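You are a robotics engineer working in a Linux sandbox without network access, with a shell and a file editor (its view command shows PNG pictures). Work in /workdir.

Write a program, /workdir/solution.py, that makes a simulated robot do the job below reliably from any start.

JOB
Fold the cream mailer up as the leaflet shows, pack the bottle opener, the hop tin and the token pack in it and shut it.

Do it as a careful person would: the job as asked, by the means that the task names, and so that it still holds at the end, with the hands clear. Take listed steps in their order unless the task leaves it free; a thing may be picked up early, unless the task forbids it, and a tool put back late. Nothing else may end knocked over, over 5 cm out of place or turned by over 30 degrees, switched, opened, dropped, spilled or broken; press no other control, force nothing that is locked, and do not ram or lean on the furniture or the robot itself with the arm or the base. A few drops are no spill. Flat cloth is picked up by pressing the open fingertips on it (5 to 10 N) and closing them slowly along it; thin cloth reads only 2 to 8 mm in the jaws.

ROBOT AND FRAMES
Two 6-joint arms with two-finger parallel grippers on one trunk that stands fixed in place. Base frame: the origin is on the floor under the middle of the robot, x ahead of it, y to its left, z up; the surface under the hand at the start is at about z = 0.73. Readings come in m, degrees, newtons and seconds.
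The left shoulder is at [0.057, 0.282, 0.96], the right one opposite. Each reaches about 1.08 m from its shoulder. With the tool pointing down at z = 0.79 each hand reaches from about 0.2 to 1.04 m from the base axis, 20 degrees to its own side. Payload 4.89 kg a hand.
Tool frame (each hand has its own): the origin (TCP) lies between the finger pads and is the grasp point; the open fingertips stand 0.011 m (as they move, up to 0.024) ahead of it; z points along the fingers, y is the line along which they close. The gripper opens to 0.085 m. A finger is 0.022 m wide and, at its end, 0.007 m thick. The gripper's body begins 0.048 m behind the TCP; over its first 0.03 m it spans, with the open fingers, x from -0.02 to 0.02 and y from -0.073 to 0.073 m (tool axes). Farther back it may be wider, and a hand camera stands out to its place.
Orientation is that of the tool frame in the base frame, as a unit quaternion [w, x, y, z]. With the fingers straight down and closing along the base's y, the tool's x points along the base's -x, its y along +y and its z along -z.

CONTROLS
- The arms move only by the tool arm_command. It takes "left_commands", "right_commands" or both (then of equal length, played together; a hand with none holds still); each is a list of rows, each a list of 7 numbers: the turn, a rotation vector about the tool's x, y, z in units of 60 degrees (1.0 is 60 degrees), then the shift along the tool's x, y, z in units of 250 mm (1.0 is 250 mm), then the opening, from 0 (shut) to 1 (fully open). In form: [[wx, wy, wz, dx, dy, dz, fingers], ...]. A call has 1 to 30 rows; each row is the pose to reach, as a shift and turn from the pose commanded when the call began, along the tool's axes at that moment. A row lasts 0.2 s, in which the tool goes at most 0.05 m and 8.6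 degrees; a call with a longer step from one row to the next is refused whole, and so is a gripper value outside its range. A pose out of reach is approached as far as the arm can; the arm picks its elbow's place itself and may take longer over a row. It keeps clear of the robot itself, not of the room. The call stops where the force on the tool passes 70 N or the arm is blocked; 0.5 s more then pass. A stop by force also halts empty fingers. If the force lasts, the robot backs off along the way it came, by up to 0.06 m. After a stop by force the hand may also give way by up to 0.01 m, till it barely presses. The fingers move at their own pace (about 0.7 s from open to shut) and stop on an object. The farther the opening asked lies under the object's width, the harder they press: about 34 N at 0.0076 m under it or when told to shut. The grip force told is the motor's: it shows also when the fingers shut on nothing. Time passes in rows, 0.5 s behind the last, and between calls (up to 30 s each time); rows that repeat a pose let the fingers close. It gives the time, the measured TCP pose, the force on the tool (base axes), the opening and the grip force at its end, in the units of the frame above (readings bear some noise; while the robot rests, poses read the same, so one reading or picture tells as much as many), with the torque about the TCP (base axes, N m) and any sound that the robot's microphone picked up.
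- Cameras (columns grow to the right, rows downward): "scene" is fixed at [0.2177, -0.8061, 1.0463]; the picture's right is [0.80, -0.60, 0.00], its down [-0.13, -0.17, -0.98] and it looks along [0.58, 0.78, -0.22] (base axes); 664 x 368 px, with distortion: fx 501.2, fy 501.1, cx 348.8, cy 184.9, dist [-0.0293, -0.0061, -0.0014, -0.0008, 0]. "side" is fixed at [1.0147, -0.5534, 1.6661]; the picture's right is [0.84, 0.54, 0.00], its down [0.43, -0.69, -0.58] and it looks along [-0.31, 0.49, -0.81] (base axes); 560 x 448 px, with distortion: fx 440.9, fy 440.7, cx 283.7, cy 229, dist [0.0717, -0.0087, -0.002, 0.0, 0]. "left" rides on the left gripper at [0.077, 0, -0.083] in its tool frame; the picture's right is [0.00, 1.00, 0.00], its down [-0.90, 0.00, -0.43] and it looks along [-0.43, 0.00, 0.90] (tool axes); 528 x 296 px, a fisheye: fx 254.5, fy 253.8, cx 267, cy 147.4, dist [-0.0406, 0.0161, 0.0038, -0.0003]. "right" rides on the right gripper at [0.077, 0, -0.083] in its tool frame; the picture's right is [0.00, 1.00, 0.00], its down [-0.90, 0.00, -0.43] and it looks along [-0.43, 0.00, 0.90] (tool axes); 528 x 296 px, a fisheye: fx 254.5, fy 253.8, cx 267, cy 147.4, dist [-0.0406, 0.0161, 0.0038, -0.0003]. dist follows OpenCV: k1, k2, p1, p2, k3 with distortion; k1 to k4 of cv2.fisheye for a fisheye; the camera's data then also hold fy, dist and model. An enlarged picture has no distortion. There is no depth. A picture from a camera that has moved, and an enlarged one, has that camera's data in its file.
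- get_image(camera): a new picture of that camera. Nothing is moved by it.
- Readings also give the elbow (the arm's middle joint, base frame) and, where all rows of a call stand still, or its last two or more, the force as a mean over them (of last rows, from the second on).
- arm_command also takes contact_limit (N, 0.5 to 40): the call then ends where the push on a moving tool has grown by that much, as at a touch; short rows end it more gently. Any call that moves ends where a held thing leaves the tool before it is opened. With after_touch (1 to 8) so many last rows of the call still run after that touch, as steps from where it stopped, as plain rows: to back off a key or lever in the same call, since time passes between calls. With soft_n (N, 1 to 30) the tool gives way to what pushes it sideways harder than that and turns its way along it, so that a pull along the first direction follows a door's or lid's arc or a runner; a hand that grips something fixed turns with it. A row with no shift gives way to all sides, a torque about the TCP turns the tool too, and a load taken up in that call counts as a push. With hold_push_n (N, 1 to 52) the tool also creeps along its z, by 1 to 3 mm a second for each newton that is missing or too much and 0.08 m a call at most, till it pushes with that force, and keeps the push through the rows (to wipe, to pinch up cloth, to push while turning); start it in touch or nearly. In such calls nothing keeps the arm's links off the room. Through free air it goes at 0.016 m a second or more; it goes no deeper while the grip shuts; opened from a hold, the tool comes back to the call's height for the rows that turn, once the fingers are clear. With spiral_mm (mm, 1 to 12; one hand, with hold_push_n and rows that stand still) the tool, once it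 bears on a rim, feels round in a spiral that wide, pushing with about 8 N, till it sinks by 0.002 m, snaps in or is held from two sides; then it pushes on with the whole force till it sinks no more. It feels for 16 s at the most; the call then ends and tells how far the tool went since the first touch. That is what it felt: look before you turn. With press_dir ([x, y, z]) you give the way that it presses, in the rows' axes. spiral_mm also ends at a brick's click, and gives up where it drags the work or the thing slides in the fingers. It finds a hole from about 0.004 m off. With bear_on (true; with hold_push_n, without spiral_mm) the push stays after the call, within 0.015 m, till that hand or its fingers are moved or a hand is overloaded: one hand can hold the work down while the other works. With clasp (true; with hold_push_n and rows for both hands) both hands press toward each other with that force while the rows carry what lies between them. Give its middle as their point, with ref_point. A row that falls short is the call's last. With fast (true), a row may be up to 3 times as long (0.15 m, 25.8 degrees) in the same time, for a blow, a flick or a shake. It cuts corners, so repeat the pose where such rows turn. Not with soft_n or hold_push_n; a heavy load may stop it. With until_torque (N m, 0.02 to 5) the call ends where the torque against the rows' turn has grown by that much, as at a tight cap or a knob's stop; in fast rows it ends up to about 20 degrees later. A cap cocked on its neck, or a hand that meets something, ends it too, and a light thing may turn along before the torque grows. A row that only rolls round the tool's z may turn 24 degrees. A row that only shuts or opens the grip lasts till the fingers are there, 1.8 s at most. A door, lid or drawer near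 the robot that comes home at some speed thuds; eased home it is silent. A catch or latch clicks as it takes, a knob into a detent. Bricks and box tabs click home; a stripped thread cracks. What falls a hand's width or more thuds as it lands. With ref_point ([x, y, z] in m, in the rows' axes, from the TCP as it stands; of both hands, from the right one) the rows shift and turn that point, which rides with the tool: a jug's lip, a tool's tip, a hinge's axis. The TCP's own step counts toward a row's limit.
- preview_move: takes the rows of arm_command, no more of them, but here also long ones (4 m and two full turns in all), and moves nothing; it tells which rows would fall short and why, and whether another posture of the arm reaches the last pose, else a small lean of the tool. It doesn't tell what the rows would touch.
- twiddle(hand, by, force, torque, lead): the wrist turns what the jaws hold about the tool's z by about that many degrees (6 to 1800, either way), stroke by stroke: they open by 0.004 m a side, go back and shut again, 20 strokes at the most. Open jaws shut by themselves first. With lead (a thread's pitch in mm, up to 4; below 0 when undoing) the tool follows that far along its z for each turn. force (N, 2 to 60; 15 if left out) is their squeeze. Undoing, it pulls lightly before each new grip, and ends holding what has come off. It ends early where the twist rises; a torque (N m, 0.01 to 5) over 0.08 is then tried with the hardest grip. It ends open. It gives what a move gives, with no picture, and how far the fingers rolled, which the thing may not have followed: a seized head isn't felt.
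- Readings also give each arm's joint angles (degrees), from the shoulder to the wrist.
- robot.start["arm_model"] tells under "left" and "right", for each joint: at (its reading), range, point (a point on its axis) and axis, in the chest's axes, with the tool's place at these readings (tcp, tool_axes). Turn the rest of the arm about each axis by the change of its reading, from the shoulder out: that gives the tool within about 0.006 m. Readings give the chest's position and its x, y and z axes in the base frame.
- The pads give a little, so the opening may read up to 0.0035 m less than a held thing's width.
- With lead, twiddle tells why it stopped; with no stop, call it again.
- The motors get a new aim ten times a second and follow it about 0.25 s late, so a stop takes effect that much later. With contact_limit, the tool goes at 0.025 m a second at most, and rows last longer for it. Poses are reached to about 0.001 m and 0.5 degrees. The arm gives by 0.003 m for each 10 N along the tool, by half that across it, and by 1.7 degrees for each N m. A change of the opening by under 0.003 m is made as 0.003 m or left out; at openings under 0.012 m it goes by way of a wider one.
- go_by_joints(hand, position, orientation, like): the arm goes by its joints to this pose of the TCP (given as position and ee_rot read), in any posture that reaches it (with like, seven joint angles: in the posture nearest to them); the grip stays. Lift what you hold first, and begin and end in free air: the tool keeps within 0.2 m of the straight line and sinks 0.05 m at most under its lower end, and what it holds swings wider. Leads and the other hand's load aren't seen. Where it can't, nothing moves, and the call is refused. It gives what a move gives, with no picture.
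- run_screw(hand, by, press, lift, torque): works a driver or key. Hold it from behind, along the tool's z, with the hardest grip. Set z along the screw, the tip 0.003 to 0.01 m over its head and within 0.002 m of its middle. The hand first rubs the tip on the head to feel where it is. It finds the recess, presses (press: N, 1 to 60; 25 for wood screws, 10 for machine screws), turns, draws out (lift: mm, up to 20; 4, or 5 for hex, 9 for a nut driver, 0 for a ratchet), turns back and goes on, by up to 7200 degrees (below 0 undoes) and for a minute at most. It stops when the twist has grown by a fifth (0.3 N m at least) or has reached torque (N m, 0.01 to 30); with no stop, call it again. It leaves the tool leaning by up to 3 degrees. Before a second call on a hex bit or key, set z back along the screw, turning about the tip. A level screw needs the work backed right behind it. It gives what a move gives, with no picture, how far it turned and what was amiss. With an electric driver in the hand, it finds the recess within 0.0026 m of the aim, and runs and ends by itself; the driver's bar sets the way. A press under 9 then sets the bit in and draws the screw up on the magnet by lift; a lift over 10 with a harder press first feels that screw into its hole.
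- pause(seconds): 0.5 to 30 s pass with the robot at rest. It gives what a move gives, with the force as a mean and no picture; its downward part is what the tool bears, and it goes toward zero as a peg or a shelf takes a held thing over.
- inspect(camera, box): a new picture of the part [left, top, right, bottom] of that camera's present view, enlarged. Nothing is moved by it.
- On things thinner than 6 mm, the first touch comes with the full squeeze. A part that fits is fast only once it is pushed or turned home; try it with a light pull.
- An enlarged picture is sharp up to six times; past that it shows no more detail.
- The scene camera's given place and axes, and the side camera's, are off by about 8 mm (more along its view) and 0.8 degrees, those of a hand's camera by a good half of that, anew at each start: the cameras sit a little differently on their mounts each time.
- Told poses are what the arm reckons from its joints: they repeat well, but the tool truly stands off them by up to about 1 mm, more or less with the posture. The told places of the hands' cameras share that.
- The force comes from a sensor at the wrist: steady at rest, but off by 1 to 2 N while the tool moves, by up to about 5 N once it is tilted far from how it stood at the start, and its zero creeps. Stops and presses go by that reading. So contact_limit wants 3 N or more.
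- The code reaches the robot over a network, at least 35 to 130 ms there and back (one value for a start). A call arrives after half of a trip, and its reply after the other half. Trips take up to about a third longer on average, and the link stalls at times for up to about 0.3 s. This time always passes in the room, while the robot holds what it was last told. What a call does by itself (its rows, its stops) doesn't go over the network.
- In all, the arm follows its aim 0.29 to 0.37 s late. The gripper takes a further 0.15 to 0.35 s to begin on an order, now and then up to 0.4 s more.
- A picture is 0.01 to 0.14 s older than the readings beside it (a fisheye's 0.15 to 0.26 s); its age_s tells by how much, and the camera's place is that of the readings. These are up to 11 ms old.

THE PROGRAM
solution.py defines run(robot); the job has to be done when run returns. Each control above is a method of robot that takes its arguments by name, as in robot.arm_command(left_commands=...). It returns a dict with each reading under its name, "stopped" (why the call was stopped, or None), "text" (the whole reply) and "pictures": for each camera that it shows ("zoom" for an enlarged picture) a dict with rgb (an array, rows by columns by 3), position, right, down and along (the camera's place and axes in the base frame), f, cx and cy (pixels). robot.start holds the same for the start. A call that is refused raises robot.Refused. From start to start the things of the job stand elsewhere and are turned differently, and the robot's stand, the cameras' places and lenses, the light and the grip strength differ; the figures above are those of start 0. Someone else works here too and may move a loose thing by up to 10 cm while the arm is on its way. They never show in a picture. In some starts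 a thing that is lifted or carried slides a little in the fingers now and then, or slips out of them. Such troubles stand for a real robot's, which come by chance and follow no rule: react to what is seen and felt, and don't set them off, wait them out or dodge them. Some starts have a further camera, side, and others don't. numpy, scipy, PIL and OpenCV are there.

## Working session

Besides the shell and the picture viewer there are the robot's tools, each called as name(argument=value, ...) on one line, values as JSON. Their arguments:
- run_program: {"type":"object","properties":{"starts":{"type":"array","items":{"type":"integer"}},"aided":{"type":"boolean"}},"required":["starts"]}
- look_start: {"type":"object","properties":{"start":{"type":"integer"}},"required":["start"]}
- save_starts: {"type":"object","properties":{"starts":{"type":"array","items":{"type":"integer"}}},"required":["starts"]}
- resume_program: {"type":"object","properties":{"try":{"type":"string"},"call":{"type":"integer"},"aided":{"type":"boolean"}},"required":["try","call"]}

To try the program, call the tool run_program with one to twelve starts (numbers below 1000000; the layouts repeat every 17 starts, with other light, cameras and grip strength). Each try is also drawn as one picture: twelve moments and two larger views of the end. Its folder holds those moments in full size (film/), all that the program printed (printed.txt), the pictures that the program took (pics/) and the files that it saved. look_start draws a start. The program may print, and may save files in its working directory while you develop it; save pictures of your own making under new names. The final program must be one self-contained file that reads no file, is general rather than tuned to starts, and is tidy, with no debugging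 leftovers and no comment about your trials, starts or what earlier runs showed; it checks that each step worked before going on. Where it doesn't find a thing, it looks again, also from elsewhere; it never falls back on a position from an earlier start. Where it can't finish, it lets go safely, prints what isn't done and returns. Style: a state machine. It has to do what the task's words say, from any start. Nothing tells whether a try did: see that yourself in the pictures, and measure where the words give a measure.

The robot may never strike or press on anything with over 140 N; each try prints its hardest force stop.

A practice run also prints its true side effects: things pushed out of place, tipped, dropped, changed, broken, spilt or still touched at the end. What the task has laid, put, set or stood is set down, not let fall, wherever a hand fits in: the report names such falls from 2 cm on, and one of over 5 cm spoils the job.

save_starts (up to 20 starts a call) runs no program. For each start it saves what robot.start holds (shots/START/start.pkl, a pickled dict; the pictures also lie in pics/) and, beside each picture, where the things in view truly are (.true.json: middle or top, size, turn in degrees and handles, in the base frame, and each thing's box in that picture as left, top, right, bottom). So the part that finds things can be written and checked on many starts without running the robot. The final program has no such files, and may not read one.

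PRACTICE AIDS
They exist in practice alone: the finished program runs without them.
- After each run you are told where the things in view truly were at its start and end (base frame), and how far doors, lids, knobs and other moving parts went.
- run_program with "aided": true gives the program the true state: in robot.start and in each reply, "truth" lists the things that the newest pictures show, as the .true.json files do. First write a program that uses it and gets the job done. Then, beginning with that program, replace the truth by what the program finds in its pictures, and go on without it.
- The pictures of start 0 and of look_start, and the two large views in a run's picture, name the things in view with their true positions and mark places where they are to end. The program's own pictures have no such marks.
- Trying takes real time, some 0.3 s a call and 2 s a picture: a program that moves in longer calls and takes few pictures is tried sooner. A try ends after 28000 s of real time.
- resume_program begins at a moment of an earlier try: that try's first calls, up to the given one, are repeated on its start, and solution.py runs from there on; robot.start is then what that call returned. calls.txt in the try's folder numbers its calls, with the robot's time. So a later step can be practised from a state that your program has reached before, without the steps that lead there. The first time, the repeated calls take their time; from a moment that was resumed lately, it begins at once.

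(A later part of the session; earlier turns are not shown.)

run_program(starts=[340,341,342,343,344,345,346,347,348], aided=false)

```text
start 340: the program ran to its end; ended at 592 s after 302 calls; force stops 1, the hardest at 70 N; side effects: none; picture: runs/041_start340/film.png
truly, at the start (base frame, m): cream mailer middle [0.806, -0.091, 0.731], turned 43.0 degrees; bottle opener middle [0.862, 0.229, 0.739], turned -94.0 degrees; cream mailer inside top [0.803, -0.088, 0.733], turned 43.0 degrees; hop tin middle [0.66, 0.359, 0.739], turned -175.0 degrees; token pack middle [0.735, -0.421, 0.739], turned 179.0 degrees; cream mailer left inner wall middle [0.656, -0.229, 0.731], turned to 0.0 degrees (shut 90.0, open 0.0); cream mailer left wall top middle [0.681, -0.206, 0.731], turned to 0.0 degrees (shut 90.0, open 0.0); cream mailer left outer wall middle [0.707, -0.183, 0.731], turned to 0.0 degrees (shut 90.0, open 0.0); cream mailer left back ear middle [0.65, -0.11, 0.731], turned to 0.0 degrees (shut 90.0, open 0.0); cream mailer left front ear middle [0.774, -0.245, 0.731], turned to -0.0 degrees (shut 90.0, open 0.0); cream mailer left lid wing middle [0.596, -0.033, 0.731], turned to 0.0 degrees (shut 90.0, open 0.0); cream mailer tuck flap middle [0.622, 0.109, 0.731], turned to -0.0 degrees (shut 90.0, open 0.0); cream mailer right lid wing middle [0.766, 0.123, 0.731], turned to 0.0 degrees (shut 90.0, open 0.0); cream mailer lid middle [0.681, 0.045, 0.731], turned to -0.0 degrees (shut 90.0, open 0.0); cream mailer back wall middle [0.743, -0.023, 0.731], turned to -0.0 degrees (shut 90.0, open 0.0); cream mailer front wall middle [0.869, -0.16, 0.731], turned to 0.0 degrees (shut 90.0, open 0.0)
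truly, at the end (base frame, m): cream mailer middle [0.607, -0.095, 0.731], turned -90.0 degrees; bottle opener middle [0.644, -0.095, 0.742], turned -90.0 degrees; cream mailer inside top [0.611, -0.095, 0.733], turned -90.0 degrees; hop tin middle [0.587, -0.038, 0.742], turned -170.0 degrees; token pack middle [0.591, -0.126, 0.742], turned 91.0 degrees; cream mailer left wall top middle [0.606, 0.005, 0.794], turned to 90.5 degrees (shut 90.0, open 0.0); cream mailer right wall top middle [0.607, -0.196, 0.795], turned to 86.9 degrees (shut 90.0, open 0.0); cream mailer left front ear middle [0.572, 0.004, 0.762], turned to 89.5 degrees (shut 90.0, open 0.0); cream mailer right front ear middle [0.573, -0.196, 0.762], turned to 89.5 degrees (shut 90.0, open 0.0); cream mailer left lid wing middle [0.606, -0.004, 0.769], turned to 91.9 degrees (shut 90.0, open 0.0); cream mailer left outer wall middle [0.606, 0.008, 0.763], turned to 89.6 degrees (shut 90.0, open 0.0); cream mailer right lid wing middle [0.608, -0.187, 0.769], turned to 91.6 degrees (shut 90.0, open 0.0); cream mailer left inner wall middle [0.606, 0.001, 0.763], turned to 88.8 degrees (shut 90.0, open 0.0); cream mailer right outer wall middle [0.607, -0.199, 0.763], turned to 89.6 degrees (shut 90.0, open 0.0); cream mailer right inner wall middle [0.607, -0.192, 0.764], turned to 92.4 degrees (shut 90.0, open 0.0); cream mailer left back ear middle [0.64, 0.005, 0.761], turned to 89.6 degrees (shut 90.0, open 0.0)
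truly, parts that move: cream mailer left inner wall turns from 90 (shut) to 0 (open) degrees: 0 at the start, 0 to 110.2 on the way, 88.8 at the end; cream mailer left wall top turns from 90 (shut) to 0 (open) degrees: 0 at the start, -0.2 to 99.5 on the way, 90.5 at the end; cream mailer left outer wall turns from 90 (shut) to 0 (open) degrees: 0 at the start, -0.1 to 90.4 on the way, 89.6 at the end; cream mailer left back ear turns from 90 (shut) to 0 (open) degrees: 0 at the start, -51.3 to 149.8 on the way, 89.6 at the end; cream mailer left front ear turns from 90 (shut) to 0 (open) degrees: -0 at the start, -4.1 to 148.5 on the way, 89.5 at the end; cream mailer left lid wing turns from 90 (shut) to 0 (open) degrees: 0 at the start, 0 to 162.1 on the way, 91.9 at the end; cream mailer tuck flap turns from 90 (shut) to 0 (open) degrees: -0 at the start, -0 to 117.8 on the way, 88.6 at the end; cream mailer right lid wing turns from 90 (shut) to 0 (open) degrees: 0 at the start, 0 to 162.6 on the way, 91.6 at the end
raise_front_wall []: stopped in row 14 (left hand): the force on the tool passed its limit at 70 N (the readings are from after the stop); the commanded pose is now the measured one
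pack ['bottle opener']: stopped in row 26 (left hand): the held thing left the tool; the commanded pose is now the measured one
The mailer is folded, packed and shut.

start 341: the program ran to its end; ended at 525 s after 272 calls; force stops 0; side effects: none; picture: runs/041_start341/film.png
truly, at the start (base frame, m): cream mailer middle [0.666, 0.11, 0.731], turned -88.0 degrees; bottle opener middle [0.716, 0.437, 0.739], turned 91.0 degrees; cream mailer inside top [0.67, 0.11, 0.733], turned -88.0 degrees; hop tin middle [0.805, 0.394, 0.739], turned -58.0 degrees; token pack middle [0.705, -0.196, 0.739], turned -145.0 degrees; cream mailer left inner wall middle [0.66, 0.314, 0.731], turned to 0.0 degrees (shut 90.0, open 0.0); cream mailer left wall top middle [0.661, 0.279, 0.731], turned to 0.0 degrees (shut 90.0, open 0.0); cream mailer left outer wall middle [0.662, 0.245, 0.731], turned to 0.0 degrees (shut 90.0, open 0.0); cream mailer right front ear middle [0.578, -0.02, 0.731], turned to -0.0 degrees (shut 90.0, open 0.0); cream mailer left back ear middle [0.754, 0.24, 0.731], turned to 0.0 degrees (shut 90.0, open 0.0); cream mailer left front ear middle [0.57, 0.234, 0.731], turned to -0.0 degrees (shut 90.0, open 0.0); cream mailer right wall top middle [0.671, -0.06, 0.731], turned to 0.0 degrees (shut 90.0, open 0.0); cream mailer right outer wall middle [0.67, -0.025, 0.731], turned to 0.0 degrees (shut 90.0, open 0.0); cream mailer right inner wall middle [0.672, -0.095, 0.731], turned to 0.0 degrees (shut 90.0, open 0.0); cream mailer front wall middle [0.573, 0.107, 0.731], turned to 0.0 degrees (shut 90.0, open 0.0); cream mailer left lid wing middle [0.848, 0.23, 0.731], turned to 0.0 degrees (shut 90.0, open 0.0)
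truly, at the end (base frame, m): cream mailer middle [0.606, 0.002, 0.731], turned -89.0 degrees; bottle opener middle [0.644, 0.002, 0.742], turned -90.0 degrees; cream mailer inside top [0.61, 0.002, 0.733], turned -89.0 degrees; hop tin middle [0.589, 0.062, 0.742], turned -61.0 degrees; token pack middle [0.585, -0.024, 0.742], turned -89.0 degrees; cream mailer right wall top middle [0.607, -0.098, 0.795], turned to 88.2 degrees (shut 90.0, open 0.0); cream mailer left wall top middle [0.605, 0.102, 0.795], turned to 88.7 degrees (shut 90.0, open 0.0); cream mailer right front ear middle [0.572, -0.098, 0.762], turned to 89.5 degrees (shut 90.0, open 0.0); cream mailer right lid wing middle [0.607, -0.089, 0.769], turned to 91.0 degrees (shut 90.0, open 0.0); cream mailer left front ear middle [0.57, 0.102, 0.762], turned to 89.5 degrees (shut 90.0, open 0.0); cream mailer right outer wall middle [0.607, -0.101, 0.763], turned to 89.6 degrees (shut 90.0, open 0.0); cream mailer left lid wing middle [0.605, 0.093, 0.769], turned to 92.8 degrees (shut 90.0, open 0.0); cream mailer right inner wall middle [0.607, -0.094, 0.764], turned to 91.1 degrees (shut 90.0, open 0.0); cream mailer left outer wall middle [0.605, 0.106, 0.763], turned to 89.6 degrees (shut 90.0, open 0.0); cream mailer left inner wall middle [0.605, 0.099, 0.764], turned to 90.7 degrees (shut 90.0, open 0.0); cream mailer right back ear middle [0.64, -0.098, 0.761], turned to 89.6 degrees (shut 90.0, open 0.0)
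truly, parts that move: cream mailer left inner wall turns from 90 (shut) to 0 (open) degrees: 0 at the start, 0 to 105.7 on the way, 90.7 at the end; cream mailer left wall top turns from 90 (shut) to 0 (open) degrees: 0 at the start, -0.3 to 99.1 on the way, 88.7 at the end; cream mailer left outer wall turns from 90 (shut) to 0 (open) degrees: 0 at the start, -0.1 to 90.4 on the way, 89.6 at the end; cream mailer right front ear turns from 90 (shut) to 0 (open) degrees: -0 at the start, -11 to 145.6 on the way, 89.5 at the end; cream mailer left back ear turns from 90 (shut) to 0 (open) degrees: 0 at the start, -47.1 to 147.8 on the way, 89.6 at the end; cream mailer left front ear turns from 90 (shut) to 0 (open) degrees: -0 at the start, -11 to 141.5 on the way, 89.5 at the end; cream mailer right wall top turns from 90 (shut) to 0 (open) degrees: 0 at the start, 0 to 99.5 on the way, 88.2 at the end; cream mailer right outer wall turns from 90 (shut) to 0 (open) degrees: 0 at the start, 0 to 90.4 on the way, 89.6 at the end
The mailer is folded, packed and shut.

start 342: the program ran to its end; ended at 625 s after 323 calls; force stops 0; side effects: none; picture: runs/041_start342/film.png
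truly, at the start (base frame, m): cream mailer middle [0.74, 0.153, 0.731], turned 63.0 degrees; bottle opener middle [0.65, 0.462, 0.739], turned -67.0 degrees; cream mailer inside top [0.736, 0.155, 0.733], turned 63.0 degrees; hop tin middle [0.837, 0.443, 0.739], turned -170.0 degrees; token pack middle [0.97, -0.199, 0.739], turned -109.0 degrees; cream mailer left inner wall middle [0.649, -0.03, 0.731], turned to 0.0 degrees (shut 90.0, open 0.0); cream mailer left wall top middle [0.664, 0.001, 0.731], turned to 0.0 degrees (shut 90.0, open 0.0); cream mailer left outer wall middle [0.68, 0.032, 0.731], turned to 0.0 degrees (shut 90.0, open 0.0); cream mailer left front ear middle [0.765, -0.002, 0.731], turned to -0.0 degrees (shut 90.0, open 0.0); cream mailer right lid wing middle [0.626, 0.339, 0.731], turned to 0.0 degrees (shut 90.0, open 0.0); cream mailer left back ear middle [0.601, 0.08, 0.731], turned to 0.0 degrees (shut 90.0, open 0.0); cream mailer right back ear middle [0.715, 0.308, 0.731], turned to 0.0 degrees (shut 90.0, open 0.0); cream mailer tuck flap middle [0.496, 0.275, 0.731], turned to -0.0 degrees (shut 90.0, open 0.0); cream mailer right inner wall middle [0.831, 0.336, 0.731], turned to 0.0 degrees (shut 90.0, open 0.0); cream mailer lid middle [0.575, 0.235, 0.731], turned to -0.0 degrees (shut 90.0, open 0.0); cream mailer right wall top middle [0.816, 0.305, 0.731], turned to 0.0 degrees (shut 90.0, open 0.0)
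truly, at the end (base frame, m): cream mailer middle [0.661, -0.017, 0.731], turned -90.0 degrees; bottle opener middle [0.7, -0.017, 0.742], turned -90.0 degrees; cream mailer inside top [0.665, -0.017, 0.733], turned -90.0 degrees; hop tin middle [0.645, 0.042, 0.742], turned -170.0 degrees; token pack middle [0.641, -0.043, 0.742], turned -90.0 degrees; cream mailer right wall top middle [0.661, -0.117, 0.795], turned to 90.0 degrees (shut 90.0, open 0.0); cream mailer left wall top middle [0.661, 0.084, 0.795], turned to 86.0 degrees (shut 90.0, open 0.0); cream mailer right front ear middle [0.627, -0.117, 0.762], turned to 89.5 degrees (shut 90.0, open 0.0); cream mailer left front ear middle [0.626, 0.084, 0.762], turned to 89.5 degrees (shut 90.0, open 0.0); cream mailer right lid wing middle [0.661, -0.108, 0.769], turned to 91.8 degrees (shut 90.0, open 0.0); cream mailer left lid wing middle [0.661, 0.075, 0.769], turned to 90.8 degrees (shut 90.0, open 0.0); cream mailer right outer wall middle [0.661, -0.12, 0.763], turned to 89.6 degrees (shut 90.0, open 0.0); cream mailer left outer wall middle [0.661, 0.087, 0.763], turned to 89.6 degrees (shut 90.0, open 0.0); cream mailer right inner wall middle [0.661, -0.113, 0.763], turned to 89.3 degrees (shut 90.0, open 0.0); cream mailer left inner wall middle [0.661, 0.08, 0.764], turned to 93.3 degrees (shut 90.0, open 0.0); cream mailer right back ear middle [0.695, -0.117, 0.761], turned to 89.6 degrees (shut 90.0, open 0.0)
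truly, parts that move: cream mailer left inner wall turns from 90 (shut) to 0 (open) degrees: 0 at the start, 0 to 109.7 on the way, 93.3 at the end; cream mailer left wall top turns from 90 (shut) to 0 (open) degrees: 0 at the start, -0.3 to 99.1 on the way, 86 at the end; cream mailer left outer wall turns from 90 (shut) to 0 (open) degrees: 0 at the start, -0.1 to 90.4 on the way, 89.6 at the end; cream mailer left front ear turns from 90 (shut) to 0 (open) degrees: -0 at the start, -10.5 to 141.4 on the way, 89.5 at the end; cream mailer right lid wing turns from 90 (shut) to 0 (open) degrees: 0 at the start, 0 to 162 on the way, 91.8 at the end; cream mailer left back ear turns from 90 (shut) to 0 (open) degrees: 0 at the start, -49.8 to 146.1 on the way, 89.6 at the end; cream mailer right back ear turns from 90 (shut) to 0 (open) degrees: 0 at the start, -49.8 to 141.1 on the way, 89.6 at the end; cream mailer tuck flap turns from 90 (shut) to 0 (open) degrees: -0 at the start, -0 to 114.3 on the way, 88.6 at the end
pack ['token pack']: the jaws missed it
The mailer is folded, packed and shut.

start 343: the program ran to its end; ended at 610 s after 312 calls; force stops 0; side effects: none; picture: runs/041_start343/film.png
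truly, at the start (base frame, m): cream mailer middle [0.56, -0.003, 0.731], turned 42.0 degrees; bottle opener middle [0.562, 0.434, 0.739], turned -75.0 degrees; cream mailer inside top [0.557, 0.0, 0.733], turned 42.0 degrees; hop tin middle [0.674, 0.498, 0.739], turned 59.0 degrees; token pack middle [0.629, -0.288, 0.739], turned -67.0 degrees; cream mailer right lid wing middle [0.52, 0.212, 0.731], turned to 0.0 degrees (shut 90.0, open 0.0); cream mailer left front ear middle [0.528, -0.156, 0.731], turned to -0.0 degrees (shut 90.0, open 0.0); cream mailer right back ear middle [0.592, 0.151, 0.731], turned to 0.0 degrees (shut 90.0, open 0.0); cream mailer tuck flap middle [0.377, 0.198, 0.731], turned to -0.0 degrees (shut 90.0, open 0.0); cream mailer left outer wall middle [0.46, -0.094, 0.731], turned to 0.0 degrees (shut 90.0, open 0.0); cream mailer front wall middle [0.623, -0.071, 0.731], turned to 0.0 degrees (shut 90.0, open 0.0); cream mailer left wall top middle [0.435, -0.117, 0.731], turned to 0.0 degrees (shut 90.0, open 0.0); cream mailer lid middle [0.436, 0.134, 0.731], turned to -0.0 degrees (shut 90.0, open 0.0); cream mailer left inner wall middle [0.409, -0.14, 0.731], turned to 0.0 degrees (shut 90.0, open 0.0); cream mailer left back ear middle [0.404, -0.021, 0.731], turned to 0.0 degrees (shut 90.0, open 0.0); cream mailer back wall middle [0.497, 0.066, 0.731], turned to -0.0 degrees (shut 90.0, open 0.0)
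truly, at the end (base frame, m): cream mailer middle [0.566, -0.043, 0.731], turned -89.0 degrees; bottle opener middle [0.607, -0.04, 0.742], turned -89.0 degrees; cream mailer inside top [0.57, -0.042, 0.733], turned -89.0 degrees; hop tin middle [0.546, 0.016, 0.742], turned 60.0 degrees; token pack middle [0.55, -0.069, 0.742], turned -88.0 degrees; cream mailer left wall top middle [0.564, 0.058, 0.795], turned to 83.7 degrees (shut 90.0, open 0.0); cream mailer right wall top middle [0.569, -0.143, 0.794], turned to 92.9 degrees (shut 90.0, open 0.0); cream mailer right front ear middle [0.535, -0.144, 0.762], turned to 89.5 degrees (shut 90.0, open 0.0); cream mailer left front ear middle [0.529, 0.057, 0.762], turned to 89.5 degrees (shut 90.0, open 0.0); cream mailer left lid wing middle [0.564, 0.049, 0.769], turned to 89.9 degrees (shut 90.0, open 0.0); cream mailer right lid wing middle [0.569, -0.134, 0.769], turned to 91.9 degrees (shut 90.0, open 0.0); cream mailer left outer wall middle [0.564, 0.061, 0.763], turned to 89.6 degrees (shut 90.0, open 0.0); cream mailer right outer wall middle [0.569, -0.146, 0.763], turned to 89.6 degrees (shut 90.0, open 0.0); cream mailer left inner wall middle [0.564, 0.054, 0.764], turned to 95.6 degrees (shut 90.0, open 0.0); cream mailer right inner wall middle [0.569, -0.139, 0.763], turned to 86.5 degrees (shut 90.0, open 0.0); cream mailer left back ear middle [0.597, 0.058, 0.761], turned to 89.6 degrees (shut 90.0, open 0.0)
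truly, parts that move: cream mailer right lid wing turns from 90 (shut) to 0 (open) degrees: 0 at the start, 0 to 163.7 on the way, 91.9 at the end; cream mailer left front ear turns from 90 (shut) to 0 (open) degrees: -0 at the start, -17.7 to 141.7 on the way, 89.5 at the end; cream mailer right back ear turns from 90 (shut) to 0 (open) degrees: 0 at the start, -51.8 to 143.4 on the way, 89.5 at the end; cream mailer tuck flap turns from 90 (shut) to 0 (open) degrees: -0 at the start, -0 to 114.6 on the way, 88.6 at the end; cream mailer left outer wall turns from 90 (shut) to 0 (open) degrees: 0 at the start, -0.1 to 90.4 on the way, 89.6 at the end; cream mailer front wall turns from 90 (shut) to 0 (open) degrees: 0 at the start, 0 to 142.7 on the way, 89.2 at the end; cream mailer left wall top turns from 90 (shut) to 0 (open) degrees: 0 at the start, -0.1 to 99.4 on the way, 83.7 at the end; cream mailer lid turns from 90 (shut) to 0 (open) degrees: -0 at the start, -6.2 to 91 on the way, 91 at the end
pack ['hop tin']: the jaws missed it
The mailer is folded, packed and shut.

start 344: the program ran to its end; ended at 590 s after 306 calls; force stops 0; side effects: none; picture: runs/041_start344/film.png
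truly, at the start (base frame, m): cream mailer middle [0.79, 0.267, 0.731], turned 152.0 degrees; bottle opener middle [0.807, 0.57, 0.739], turned -4.0 degrees; cream mailer inside top [0.788, 0.263, 0.733], turned 152.0 degrees; hop tin middle [0.845, 0.477, 0.739], turned 173.0 degrees; token pack middle [0.887, -0.203, 0.739], turned 37.0 degrees; cream mailer tuck flap middle [0.664, 0.025, 0.731], turned to -0.0 degrees (shut 90.0, open 0.0); cream mailer right lid wing middle [0.601, 0.156, 0.731], turned to 0.0 degrees (shut 90.0, open 0.0); cream mailer lid middle [0.704, 0.103, 0.731], turned to -0.0 degrees (shut 90.0, open 0.0); cream mailer right inner wall middle [0.609, 0.361, 0.731], turned to 0.0 degrees (shut 90.0, open 0.0); cream mailer right back ear middle [0.634, 0.244, 0.731], turned to 0.0 degrees (shut 90.0, open 0.0); cream mailer left lid wing middle [0.806, 0.049, 0.731], turned to 0.0 degrees (shut 90.0, open 0.0); cream mailer back wall middle [0.746, 0.184, 0.731], turned to -0.0 degrees (shut 90.0, open 0.0); cream mailer right wall top middle [0.639, 0.345, 0.731], turned to 0.0 degrees (shut 90.0, open 0.0); cream mailer right outer wall middle [0.67, 0.329, 0.731], turned to 0.0 degrees (shut 90.0, open 0.0); cream mailer right front ear middle [0.719, 0.407, 0.731], turned to -0.0 degrees (shut 90.0, open 0.0); cream mailer left back ear middle [0.86, 0.126, 0.731], turned to 0.0 degrees (shut 90.0, open 0.0)
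truly, at the end (base frame, m): cream mailer middle [0.659, 0.002, 0.731], turned -88.0 degrees; bottle opener middle [0.697, 0.001, 0.742], turned -88.0 degrees; cream mailer inside top [0.663, 0.002, 0.733], turned -88.0 degrees; hop tin middle [0.642, 0.059, 0.742], turned 174.0 degrees; token pack middle [0.641, -0.025, 0.742], turned 92.0 degrees; cream mailer left wall top middle [0.657, 0.102, 0.795], turned to 88.1 degrees (shut 90.0, open 0.0); cream mailer right wall top middle [0.662, -0.098, 0.795], turned to 84.9 degrees (shut 90.0, open 0.0); cream mailer left front ear middle [0.622, 0.101, 0.762], turned to 89.5 degrees (shut 90.0, open 0.0); cream mailer right front ear middle [0.628, -0.099, 0.762], turned to 89.5 degrees (shut 90.0, open 0.0); cream mailer left lid wing middle [0.657, 0.093, 0.769], turned to 91.9 degrees (shut 90.0, open 0.0); cream mailer left outer wall middle [0.656, 0.105, 0.763], turned to 89.6 degrees (shut 90.0, open 0.0); cream mailer left inner wall middle [0.657, 0.098, 0.764], turned to 91.2 degrees (shut 90.0, open 0.0); cream mailer right lid wing middle [0.662, -0.089, 0.769], turned to 92.4 degrees (shut 90.0, open 0.0); cream mailer right outer wall middle [0.662, -0.102, 0.763], turned to 89.6 degrees (shut 90.0, open 0.0); cream mailer right inner wall middle [0.662, -0.094, 0.764], turned to 94.5 degrees (shut 90.0, open 0.0); cream mailer left back ear middle [0.69, 0.103, 0.761], turned to 89.6 degrees (shut 90.0, open 0.0)
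truly, parts that move: cream mailer tuck flap turns from 90 (shut) to 0 (open) degrees: -0 at the start, -0 to 117.6 on the way, 88.6 at the end; cream mailer right lid wing turns from 90 (shut) to 0 (open) degrees: 0 at the start, 0 to 161.7 on the way, 92.4 at the end; cream mailer lid turns from 90 (shut) to 0 (open) degrees: -0 at the start, -5.7 to 91 on the way, 91 at the end; cream mailer right inner wall turns from 90 (shut) to 0 (open) degrees: 0 at the start, 0 to 109.3 on the way, 94.5 at the end; cream mailer right back ear turns from 90 (shut) to 0 (open) degrees: 0 at the start, -48.4 to 141.2 on the way, 89.5 at the end; cream mailer left lid wing turns from 90 (shut) to 0 (open) degrees: 0 at the start, 0 to 162.3 on the way, 91.9 at the end; cream mailer back wall turns from 90 (shut) to 0 (open) degrees: -0 at the start, -0.4 to 153.1 on the way, 91.2 at the end; cream mailer right wall top turns from 90 (shut) to 0 (open) degrees: 0 at the start, -0.1 to 99.5 on the way, 84.9 at the end
pack ['hop tin']: the jaws missed it
The mailer is folded, packed and shut.

start 345: the program ran to its end; ended at 626 s after 323 calls; force stops 0; side effects: none; picture: runs/041_start345/film.png
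truly, at the start (base frame, m): cream mailer middle [0.607, -0.006, 0.731], turned -107.0 degrees; bottle opener middle [0.546, 0.314, 0.739], turned -37.0 degrees; cream mailer inside top [0.611, -0.007, 0.733], turned -107.0 degrees; hop tin middle [0.664, 0.386, 0.739], turned 82.0 degrees; token pack middle [0.641, -0.401, 0.739], turned -175.0 degrees; cream mailer right back ear middle [0.658, -0.155, 0.731], turned to 0.0 degrees (shut 90.0, open 0.0); cream mailer right lid wing middle [0.751, -0.17, 0.731], turned to 0.0 degrees (shut 90.0, open 0.0); cream mailer right wall top middle [0.558, -0.169, 0.731], turned to 0.0 degrees (shut 90.0, open 0.0); cream mailer right inner wall middle [0.548, -0.202, 0.731], turned to 0.0 degrees (shut 90.0, open 0.0); cream mailer right outer wall middle [0.568, -0.136, 0.731], turned to 0.0 degrees (shut 90.0, open 0.0); cream mailer back wall middle [0.696, -0.033, 0.731], turned to -0.0 degrees (shut 90.0, open 0.0); cream mailer lid middle [0.783, -0.06, 0.731], turned to -0.0 degrees (shut 90.0, open 0.0); cream mailer right front ear middle [0.482, -0.102, 0.731], turned to -0.0 degrees (shut 90.0, open 0.0); cream mailer tuck flap middle [0.867, -0.085, 0.731], turned to -0.0 degrees (shut 90.0, open 0.0); cream mailer front wall middle [0.518, 0.02, 0.731], turned to 0.0 degrees (shut 90.0, open 0.0); cream mailer left inner wall middle [0.666, 0.189, 0.731], turned to 0.0 degrees (shut 90.0, open 0.0)
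truly, at the end (base frame, m): cream mailer middle [0.561, 0.034, 0.731], turned -89.0 degrees; bottle opener middle [0.598, 0.035, 0.742], turned -89.0 degrees; cream mailer inside top [0.565, 0.034, 0.733], turned -89.0 degrees; hop tin middle [0.541, 0.091, 0.742], turned 83.0 degrees; token pack middle [0.541, 0.005, 0.742], turned -89.0 degrees; cream mailer left wall top middle [0.558, 0.134, 0.794], turned to 90.6 degrees (shut 90.0, open 0.0); cream mailer right wall top middle [0.563, -0.066, 0.795], turned to 85.3 degrees (shut 90.0, open 0.0); cream mailer left front ear middle [0.524, 0.133, 0.762], turned to 89.5 degrees (shut 90.0, open 0.0); cream mailer right front ear middle [0.529, -0.067, 0.762], turned to 89.5 degrees (shut 90.0, open 0.0); cream mailer left lid wing middle [0.559, 0.125, 0.769], turned to 92.1 degrees (shut 90.0, open 0.0); cream mailer left outer wall middle [0.558, 0.137, 0.763], turned to 89.6 degrees (shut 90.0, open 0.0); cream mailer right lid wing middle [0.563, -0.058, 0.769], turned to 90.3 degrees (shut 90.0, open 0.0); cream mailer left inner wall middle [0.558, 0.13, 0.763], turned to 88.8 degrees (shut 90.0, open 0.0); cream mailer right outer wall middle [0.563, -0.07, 0.763], turned to 89.6 degrees (shut 90.0, open 0.0); cream mailer right inner wall middle [0.563, -0.063, 0.764], turned to 94.0 degrees (shut 90.0, open 0.0); cream mailer left back ear middle [0.592, 0.135, 0.761], turned to 89.6 degrees (shut 90.0, open 0.0)
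truly, parts that move: cream mailer right back ear turns from 90 (shut) to 0 (open) degrees: 0 at the start, -44.4 to 140.3 on the way, 89.5 at the end; cream mailer right lid wing turns from 90 (shut) to 0 (open) degrees: 0 at the start, 0 to 159.5 on the way, 90.3 at the end; cream mailer right wall top turns from 90 (shut) to 0 (open) degrees: 0 at the start, 0 to 99.6 on the way, 85.3 at the end; cream mailer right inner wall turns from 90 (shut) to 0 (open) degrees: 0 at the start, -0.1 to 99.2 on the way, 94 at the end; cream mailer right outer wall turns from 90 (shut) to 0 (open) degrees: 0 at the start, 0 to 90.4 on the way, 89.6 at the end; cream mailer back wall turns from 90 (shut) to 0 (open) degrees: -0 at the start, -0.4 to 152.1 on the way, 91.2 at the end; cream mailer lid turns from 90 (shut) to 0 (open) degrees: -0 at the start, -5.4 to 91 on the way, 91 at the end; cream mailer right front ear turns from 90 (shut) to 0 (open) degrees: -0 at the start, -12.5 to 144 on the way, 89.5 at the end
The mailer is folded, packed and shut.

start 346: the program ran to its end; ended at 569 s after 304 calls; force stops 0; side effects: none; picture: runs/041_start346/film.png
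truly, at the start (base frame, m): cream mailer middle [0.656, -0.008, 0.731], turned -102.0 degrees; bottle opener middle [0.634, 0.326, 0.739], turned -9.0 degrees; cream mailer inside top [0.66, -0.009, 0.733], turned -102.0 degrees; hop tin middle [0.783, 0.359, 0.739], turned -113.0 degrees; token pack middle [0.737, -0.275, 0.739], turned -65.0 degrees; cream mailer left inner wall middle [0.7, 0.191, 0.731], turned to 0.0 degrees (shut 90.0, open 0.0); leaflet middle [0.95, 0.337, 0.863], turned -92.0 degrees; cream mailer right front ear middle [0.539, -0.112, 0.731], turned to -0.0 degrees (shut 90.0, open 0.0); cream mailer right outer wall middle [0.626, -0.14, 0.731], turned to 0.0 degrees (shut 90.0, open 0.0); cream mailer right wall top middle [0.619, -0.174, 0.731], turned to 0.0 degrees (shut 90.0, open 0.0); cream mailer left wall top middle [0.692, 0.158, 0.731], turned to 0.0 degrees (shut 90.0, open 0.0); cream mailer right inner wall middle [0.612, -0.207, 0.731], turned to 0.0 degrees (shut 90.0, open 0.0); cream mailer left outer wall middle [0.685, 0.124, 0.731], turned to 0.0 degrees (shut 90.0, open 0.0); cream mailer front wall middle [0.565, 0.012, 0.731], turned to 0.0 degrees (shut 90.0, open 0.0); cream mailer right back ear middle [0.718, -0.152, 0.731], turned to 0.0 degrees (shut 90.0, open 0.0); cream mailer left front ear middle [0.594, 0.136, 0.731], turned to -0.0 degrees (shut 90.0, open 0.0)
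truly, at the end (base frame, m): cream mailer middle [0.558, 0.003, 0.731], turned -89.0 degrees; bottle opener middle [0.596, 0.004, 0.742], turned -90.0 degrees; cream mailer inside top [0.562, 0.003, 0.733], turned -89.0 degrees; hop tin middle [0.541, 0.064, 0.742], turned -116.0 degrees; token pack middle [0.539, -0.022, 0.742], turned -90.0 degrees; cream mailer right wall top middle [0.559, -0.097, 0.795], turned to 88.7 degrees (shut 90.0, open 0.0); cream mailer left wall top middle [0.556, 0.104, 0.795], turned to 84.6 degrees (shut 90.0, open 0.0); cream mailer right front ear middle [0.524, -0.097, 0.762], turned to 89.5 degrees (shut 90.0, open 0.0); cream mailer left front ear middle [0.522, 0.103, 0.762], turned to 89.5 degrees (shut 90.0, open 0.0); cream mailer right lid wing middle [0.559, -0.087, 0.769], turned to 92.8 degrees (shut 90.0, open 0.0); cream mailer left lid wing middle [0.557, 0.095, 0.769], turned to 90.2 degrees (shut 90.0, open 0.0); cream mailer right outer wall middle [0.559, -0.1, 0.763], turned to 89.6 degrees (shut 90.0, open 0.0); cream mailer left outer wall middle [0.556, 0.107, 0.763], turned to 89.6 degrees (shut 90.0, open 0.0); cream mailer right inner wall middle [0.559, -0.093, 0.764], turned to 90.7 degrees (shut 90.0, open 0.0); cream mailer left inner wall middle [0.556, 0.1, 0.764], turned to 94.7 degrees (shut 90.0, open 0.0); cream mailer left back ear middle [0.59, 0.104, 0.761], turned to 89.6 degrees (shut 90.0, open 0.0)
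truly, parts that move: cream mailer left inner wall turns from 90 (shut) to 0 (open) degrees: 0 at the start, 0 to 109.6 on the way, 94.7 at the end; cream mailer right front ear turns from 90 (shut) to 0 (open) degrees: -0 at the start, -10.2 to 144.3 on the way, 89.5 at the end; cream mailer right outer wall turns from 90 (shut) to 0 (open) degrees: 0 at the start, 0 to 90.4 on the way, 89.6 at the end; cream mailer right wall top turns from 90 (shut) to 0 (open) degrees: 0 at the start, 0 to 99.7 on the way, 88.7 at the end; cream mailer left wall top turns from 90 (shut) to 0 (open) degrees: 0 at the start, -0.6 to 98.8 on the way, 84.6 at the end; cream mailer right inner wall turns from 90 (shut) to 0 (open) degrees: 0 at the start, 0 to 102.2 on the way, 90.7 at the end; cream mailer left outer wall turns from 90 (shut) to 0 (open) degrees: 0 at the start, -0.1 to 90.4 on the way, 89.6 at the end; cream mailer front wall turns from 90 (shut) to 0 (open) degrees: 0 at the start, 0 to 139.7 on the way, 89.2 at the end
The mailer is folded, packed and shut.

start 347: the program ran to its end; ended at 578 s after 297 calls; force stops 0; side effects: none; picture: runs/041_start347/film.png
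truly, at the start (base frame, m): cream mailer middle [0.687, 0.038, 0.731], turned -134.0 degrees; bottle opener middle [0.69, 0.38, 0.739], turned 91.0 degrees; cream mailer inside top [0.69, 0.035, 0.733], turned -134.0 degrees; hop tin middle [0.808, 0.316, 0.739], turned -44.0 degrees; token pack middle [0.67, -0.349, 0.739], turned -160.0 degrees; cream mailer right inner wall middle [0.544, -0.108, 0.731], turned to 0.0 degrees (shut 90.0, open 0.0); cream mailer right wall top middle [0.568, -0.084, 0.731], turned to 0.0 degrees (shut 90.0, open 0.0); cream mailer right outer wall middle [0.593, -0.059, 0.731], turned to 0.0 degrees (shut 90.0, open 0.0); cream mailer right back ear middle [0.664, -0.118, 0.731], turned to 0.0 degrees (shut 90.0, open 0.0); cream mailer right front ear middle [0.533, 0.011, 0.731], turned to -0.0 degrees (shut 90.0, open 0.0); cream mailer right lid wing middle [0.739, -0.175, 0.731], turned to 0.0 degrees (shut 90.0, open 0.0); cream mailer back wall middle [0.754, -0.028, 0.731], turned to -0.0 degrees (shut 90.0, open 0.0); cream mailer front wall middle [0.621, 0.103, 0.731], turned to 0.0 degrees (shut 90.0, open 0.0); cream mailer lid middle [0.819, -0.092, 0.731], turned to -0.0 degrees (shut 90.0, open 0.0); cream mailer left front ear middle [0.711, 0.193, 0.731], turned to -0.0 degrees (shut 90.0, open 0.0); cream mailer tuck flap middle [0.882, -0.153, 0.731], turned to -0.0 degrees (shut 90.0, open 0.0)
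truly, at the end (base frame, m): cream mailer middle [0.61, 0.0, 0.731], turned -89.0 degrees; bottle opener middle [0.648, 0.0, 0.742], turned -89.0 degrees; cream mailer inside top [0.614, 0.0, 0.733], turned -89.0 degrees; hop tin middle [0.59, 0.057, 0.742], turned -42.0 degrees; token pack middle [0.593, -0.028, 0.742], turned -88.0 degrees; cream mailer left wall top middle [0.608, 0.1, 0.795], turned to 87.7 degrees (shut 90.0, open 0.0); cream mailer right wall top middle [0.613, -0.1, 0.795], turned to 88.9 degrees (shut 90.0, open 0.0); cream mailer right front ear middle [0.578, -0.101, 0.762], turned to 89.5 degrees (shut 90.0, open 0.0); cream mailer left front ear middle [0.574, 0.1, 0.762], turned to 89.5 degrees (shut 90.0, open 0.0); cream mailer left lid wing middle [0.609, 0.092, 0.769], turned to 91.7 degrees (shut 90.0, open 0.0); cream mailer right lid wing middle [0.613, -0.091, 0.769], turned to 92.7 degrees (shut 90.0, open 0.0); cream mailer left outer wall middle [0.608, 0.104, 0.763], turned to 89.6 degrees (shut 90.0, open 0.0); cream mailer right outer wall middle [0.613, -0.103, 0.763], turned to 89.6 degrees (shut 90.0, open 0.0); cream mailer left inner wall middle [0.608, 0.097, 0.764], turned to 91.6 degrees (shut 90.0, open 0.0); cream mailer right inner wall middle [0.613, -0.096, 0.764], turned to 90.4 degrees (shut 90.0, open 0.0); cream mailer left back ear middle [0.642, 0.101, 0.761], turned to 89.6 degrees (shut 90.0, open 0.0)
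truly, parts that move: cream mailer right inner wall turns from 90 (shut) to 0 (open) degrees: 0 at the start, 0 to 107.7 on the way, 90.4 at the end; cream mailer right wall top turns from 90 (shut) to 0 (open) degrees: 0 at the start, 0 to 99.6 on the way, 88.9 at the end; cream mailer right outer wall turns from 90 (shut) to 0 (open) degrees: 0 at the start, 0 to 90.4 on the way, 89.6 at the end; cream mailer right back ear turns from 90 (shut) to 0 (open) degrees: 0 at the start, -51.6 to 140 on the way, 89.5 at the end; cream mailer right front ear turns from 90 (shut) to 0 (open) degrees: -0 at the start, -11.9 to 146.3 on the way, 89.5 at the end; cream mailer right lid wing turns from 90 (shut) to 0 (open) degrees: 0 at the start, 0 to 163.9 on the way, 92.7 at the end; cream mailer back wall turns from 90 (shut) to 0 (open) degrees: -0 at the start, -0.4 to 154 on the way, 91 at the end; cream mailer front wall turns from 90 (shut) to 0 (open) degrees: 0 at the start, -0.1 to 140.6 on the way, 89.2 at the end
The mailer is folded, packed and shut.

start 348: the program ran to its end; ended at 683 s after 361 calls; force stops 0; side effects: none; picture: runs/041_start348/film.png
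truly, at the start (base frame, m): cream mailer middle [0.601, -0.026, 0.731], turned 60.0 degrees; bottle opener middle [0.572, 0.263, 0.739], turned -106.0 degrees; cream mailer inside top [0.597, -0.024, 0.733], turned 60.0 degrees; hop tin middle [0.681, 0.285, 0.739], turned -61.0 degrees; token pack middle [0.482, -0.484, 0.739], turned -88.0 degrees; leaflet middle [0.933, 0.311, 0.863], turned -101.0 degrees; cream mailer left front ear middle [0.615, -0.182, 0.731], turned to -0.0 degrees (shut 90.0, open 0.0); cream mailer front wall middle [0.681, -0.073, 0.731], turned to 0.0 degrees (shut 90.0, open 0.0); cream mailer left wall top middle [0.515, -0.172, 0.731], turned to 0.0 degrees (shut 90.0, open 0.0); cream mailer left outer wall middle [0.532, -0.142, 0.731], turned to 0.0 degrees (shut 90.0, open 0.0); cream mailer left inner wall middle [0.497, -0.202, 0.731], turned to 0.0 degrees (shut 90.0, open 0.0); cream mailer right inner wall middle [0.704, 0.15, 0.731], turned to 0.0 degrees (shut 90.0, open 0.0); cream mailer right wall top middle [0.687, 0.121, 0.731], turned to 0.0 degrees (shut 90.0, open 0.0); cream mailer right back ear middle [0.586, 0.131, 0.731], turned to 0.0 degrees (shut 90.0, open 0.0); cream mailer right outer wall middle [0.669, 0.091, 0.731], turned to 0.0 degrees (shut 90.0, open 0.0); cream mailer right lid wing middle [0.499, 0.168, 0.731], turned to 0.0 degrees (shut 90.0, open 0.0)
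truly, at the end (base frame, m): cream mailer middle [0.55, -0.058, 0.731], turned -89.0 degrees; bottle opener middle [0.588, -0.054, 0.742], turned -90.0 degrees; cream mailer inside top [0.554, -0.058, 0.733], turned -89.0 degrees; hop tin middle [0.534, 0.002, 0.742], turned -61.0 degrees; cream mailer right wall top middle [0.552, -0.158, 0.795], turned to 87.4 degrees (shut 90.0, open 0.0); cream mailer left wall top middle [0.548, 0.042, 0.795], turned to 86.4 degrees (shut 90.0, open 0.0); cream mailer right front ear middle [0.517, -0.159, 0.762], turned to 89.5 degrees (shut 90.0, open 0.0); cream mailer left front ear middle [0.514, 0.041, 0.762], turned to 89.5 degrees (shut 90.0, open 0.0); cream mailer right lid wing middle [0.552, -0.149, 0.769], turned to 93.7 degrees (shut 90.0, open 0.0); cream mailer left lid wing middle [0.549, 0.034, 0.769], turned to 90.5 degrees (shut 90.0, open 0.0); cream mailer right outer wall middle [0.552, -0.162, 0.763], turned to 89.6 degrees (shut 90.0, open 0.0); cream mailer left outer wall middle [0.548, 0.045, 0.763], turned to 89.6 degrees (shut 90.0, open 0.0); cream mailer right inner wall middle [0.551, -0.155, 0.764], turned to 91.9 degrees (shut 90.0, open 0.0); cream mailer left inner wall middle [0.548, 0.038, 0.764], turned to 92.9 degrees (shut 90.0, open 0.0); cream mailer right back ear middle [0.585, -0.158, 0.761], turned to 89.6 degrees (shut 90.0, open 0.0); cream mailer left back ear middle [0.581, 0.043, 0.761], turned to 89.6 degrees (shut 90.0, open 0.0)
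truly, parts that move: cream mailer left front ear turns from 90 (shut) to 0 (open) degrees: -0 at the start, -9.4 to 141 on the way, 89.5 at the end; cream mailer front wall turns from 90 (shut) to 0 (open) degrees: 0 at the start, 0 to 139.4 on the way, 89.3 at the end; cream mailer left wall top turns from 90 (shut) to 0 (open) degrees: 0 at the start, -0.7 to 98 on the way, 86.4 at the end; cream mailer left outer wall turns from 90 (shut) to 0 (open) degrees: 0 at the start, -0.1 to 90.4 on the way, 89.6 at the end; cream mailer left inner wall turns from 90 (shut) to 0 (open) degrees: 0 at the start, 0 to 108.2 on the way, 92.9 at the end; cream mailer right inner wall turns from 90 (shut) to 0 (open) degrees: 0 at the start, 0 to 107.5 on the way, 91.9 at the end; cream mailer right wall top turns from 90 (shut) to 0 (open) degrees: 0 at the start, 0 to 99.6 on the way, 87.4 at the end; cream mailer right back ear turns from 90 (shut) to 0 (open) degrees: 0 at the start, -49.4 to 142.4 on the way, 89.6 at the end
pack ['bottle opener']: stopped in row 13 (left hand): the held thing left the tool; the commanded pose is now the measured one
The mailer is folded, packed and shut.
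```

View /workdir/runs/041_start348/film.png

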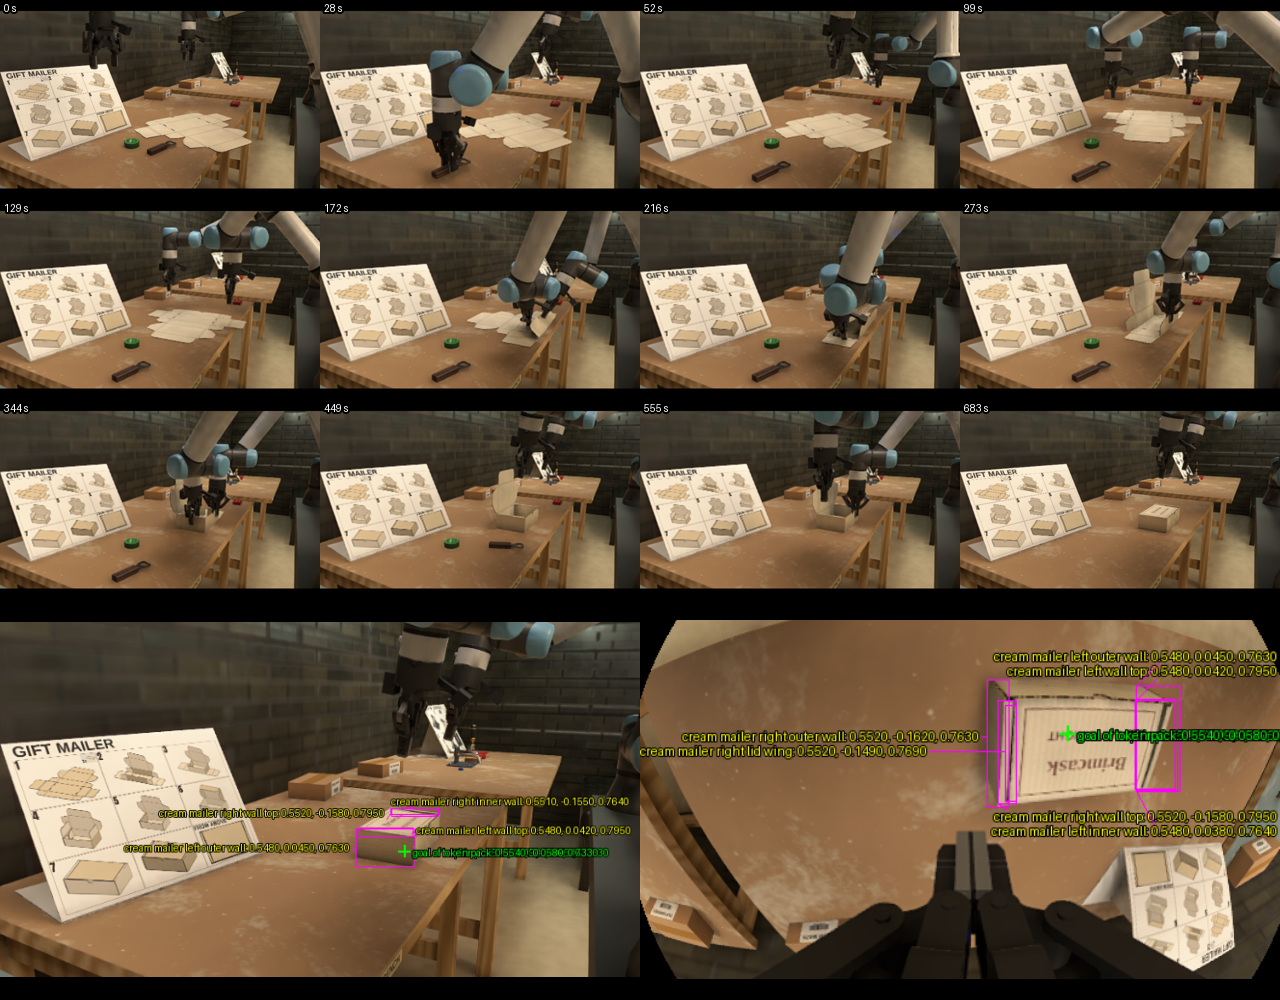

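```bash
cd /workdir; ls runs/041_start348 runs/041_start348/pics | head -150 | tr '\n' ' '; echo; sed -n 1,90p runs/041_start340/calls.txt | cut -c1-220
```

```text
runs/041_start348: calls.txt film film.png pics printed.txt solution.py  runs/041_start348/pics: 000_left.json 000_left.png 000_right.json 000_right.png 000_scene.json 000_scene.png 000_side.json 000_side.png 002_left.json 002_left.png 003_right.json 003_right.png 005_left.json 005_left.png 007_right.json 007_right.png 009_left.json 009_left.png 010_right.json 010_right.png 013_left.json 013_left.png 014_right.json 014_right.png 016_left.json 016_left.png 028_left.json 028_left.png 030_left.json 030_left.png 031_right.json 031_right.png 034_right.json 034_right.png 045_right.json 045_right.png 047_left.json 047_left.png 048_right.json 048_right.png 051_left.json 051_left.png 052_right.json 052_right.png 061_left.json 061_left.png 062_right.json 062_right.png 065_left.json 065_left.png 066_right.json 066_right.png 075_left.json 075_left.png 076_right.json 076_right.png 079_left.json 079_left.png 080_right.json 080_right.png 089_left.json 089_left.png 090_right.json 090_right.png 093_left.json 093_left.png 094_right.json 094_right.png 103_left.json 103_left.png 104_right.json 104_right.png 107_left.json 107_left.png 108_right.json 108_right.png 118_left.json 118_left.png 119_right.json 119_right.png 131_left.json 131_left.png 132_right.json 132_right.png 158_left.json 158_left.png 159_right.json 159_right.png 177_left.json 177_left.png 178_right.json 178_right.png 195_left.json 195_left.png 196_right.json 196_right.png 224_left.json 224_left.png 225_right.json 225_right.png 256_left.json 256_left.png 257_right.json 257_right.png 261_left.json 261_left.png 269_left.json 269_left.png 270_right.json 270_right.png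 272_left.json 272_left.png 273_right.json 273_right.png 275_left.json 275_left.png 276_right.json 276_right.png 279_left.json 279_left.png 280_right.json 280_right.png 283_left.json 283_left.png 295_left.json 295_left.png 296_right.json 296_right.png 302_left.json 302_left.png 303_right.json 303_right.png 306_left.json 306_left.png 318_left.json 318_left.png 319_right.json 319_right.png 325_left.json 325_left.png 326_right.json 
1 2.1 s arm_command
2 2.2 s get_image
3 2.4 s get_image
4 4.5 s arm_command
5 4.7 s get_image
6 4.8 s get_image
7 8.7 s arm_command
8 8.8 s get_image
9 9.0 s get_image
10 15.0 s arm_command
11 15.2 s get_image
12 15.3 s get_image
13 18.9 s arm_command
14 19.0 s get_image
15 19.2 s get_image
16 20.7 s arm_command
17 21.8 s arm_command
18 22.9 s arm_command
19 23.8 s arm_command
20 29.4 s arm_command
21 30.8 s arm_command
22 33.6 s arm_command
23 33.7 s get_image
24 33.8 s get_image
25 39.0 s arm_command
26 39.2 s get_image
27 39.3 s get_image
28 40.9 s arm_command
29 42.0 s arm_command
30 43.1 s arm_command
31 44.2 s arm_command
32 47.1 s arm_command
33 48.4 s arm_command
34 51.1 s arm_command
35 51.3 s get_image
36 51.5 s get_image
37 54.8 s arm_command
38 55.0 s get_image
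39 55.1 s get_image
40 56.6 s arm_command
41 57.7 s arm_command
42 58.8 s arm_command
43 59.7 s arm_command
44 66.4 s arm_command
45 68.8 s arm_command
46 70.1 s arm_command
47 73.6 s arm_command
48 73.7 s get_image
49 73.9 s get_image
50 77.0 s arm_command
51 78.1 s arm_command
52 80.8 s arm_command
53 84.4 s arm_command
54 85.5 s arm_command
55 87.6 s arm_command
56 87.7 s get_image
57 87.8 s get_image
58 92.2 s arm_command
59 93.7 s arm_command
60 94.8 s arm_command
61 98.8 s arm_command
62 100.5 s arm_command
63 102.2 s arm_command
64 103.7 s arm_command
65 105.6 s arm_command
66 109.7 s arm_command
67 110.9 s arm_command
68 115.9 s arm_command
69 117.8 s arm_command
70 118.9 s arm_command
71 122.3 s arm_command
72 124.6 s arm_command
73 126.9 s arm_command
74 141.6 s pause
75 143.7 s arm_command
76 148.7 s arm_command
77 150.5 s arm_command
78 150.6 s get_image
79 150.8 s get_image
80 156.2 s arm_command
81 157.7 s arm_command
82 159.6 s arm_command
83 161.8 s arm_command
84 165.7 s arm_command
85 169.3 s pause
86 171.2 s arm_command
87 175.8 s arm_command
88 179.6 s pause
89 181.5 s arm_command
90 183.6 s arm_command
```

```bash
cd /workdir && ls runs/041_start348/pics/*.png | tail -24 | xargs -n1 basename | tr '\n' ' '; cat > dev/mont.py <<'EOF'
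import sys,cv2,numpy as np
out=sys.argv[1]; cols=int(sys.argv[2]); fs=sys.argv[3:]
ims=[]
for f in fs:
    im=cv2.imread(f); im=cv2.resize(im,(528,296)); cv2.putText(im,'/'.join(f.split('/')[-3::2]),(5,15),0,0.5,(0,255,255),1); ims.append(im)
while len(ims)%cols: ims.append(np.zeros_like(ims[0]))
cv2.imwrite(out,np.vstack([np.hstack(ims[i:i+cols]) for i in range(0,len(ims),cols)]))
EOF
python3 dev/mont.py /tmp/m.png 2 $(ls runs/041_start348/pics/*.png | tail -14 | head -6)
```

```text
276_right.png 279_left.png 280_right.png 283_left.png 295_left.png 296_right.png 302_left.png 303_right.png 306_left.png 318_left.png 319_right.png 325_left.png 326_right.png 330_right.png 341_left.png 342_right.png 355_left.png 356_right.png 368_left.png 369_right.png 381_left.png 382_right.png 405_left.png 406_right.png 
```

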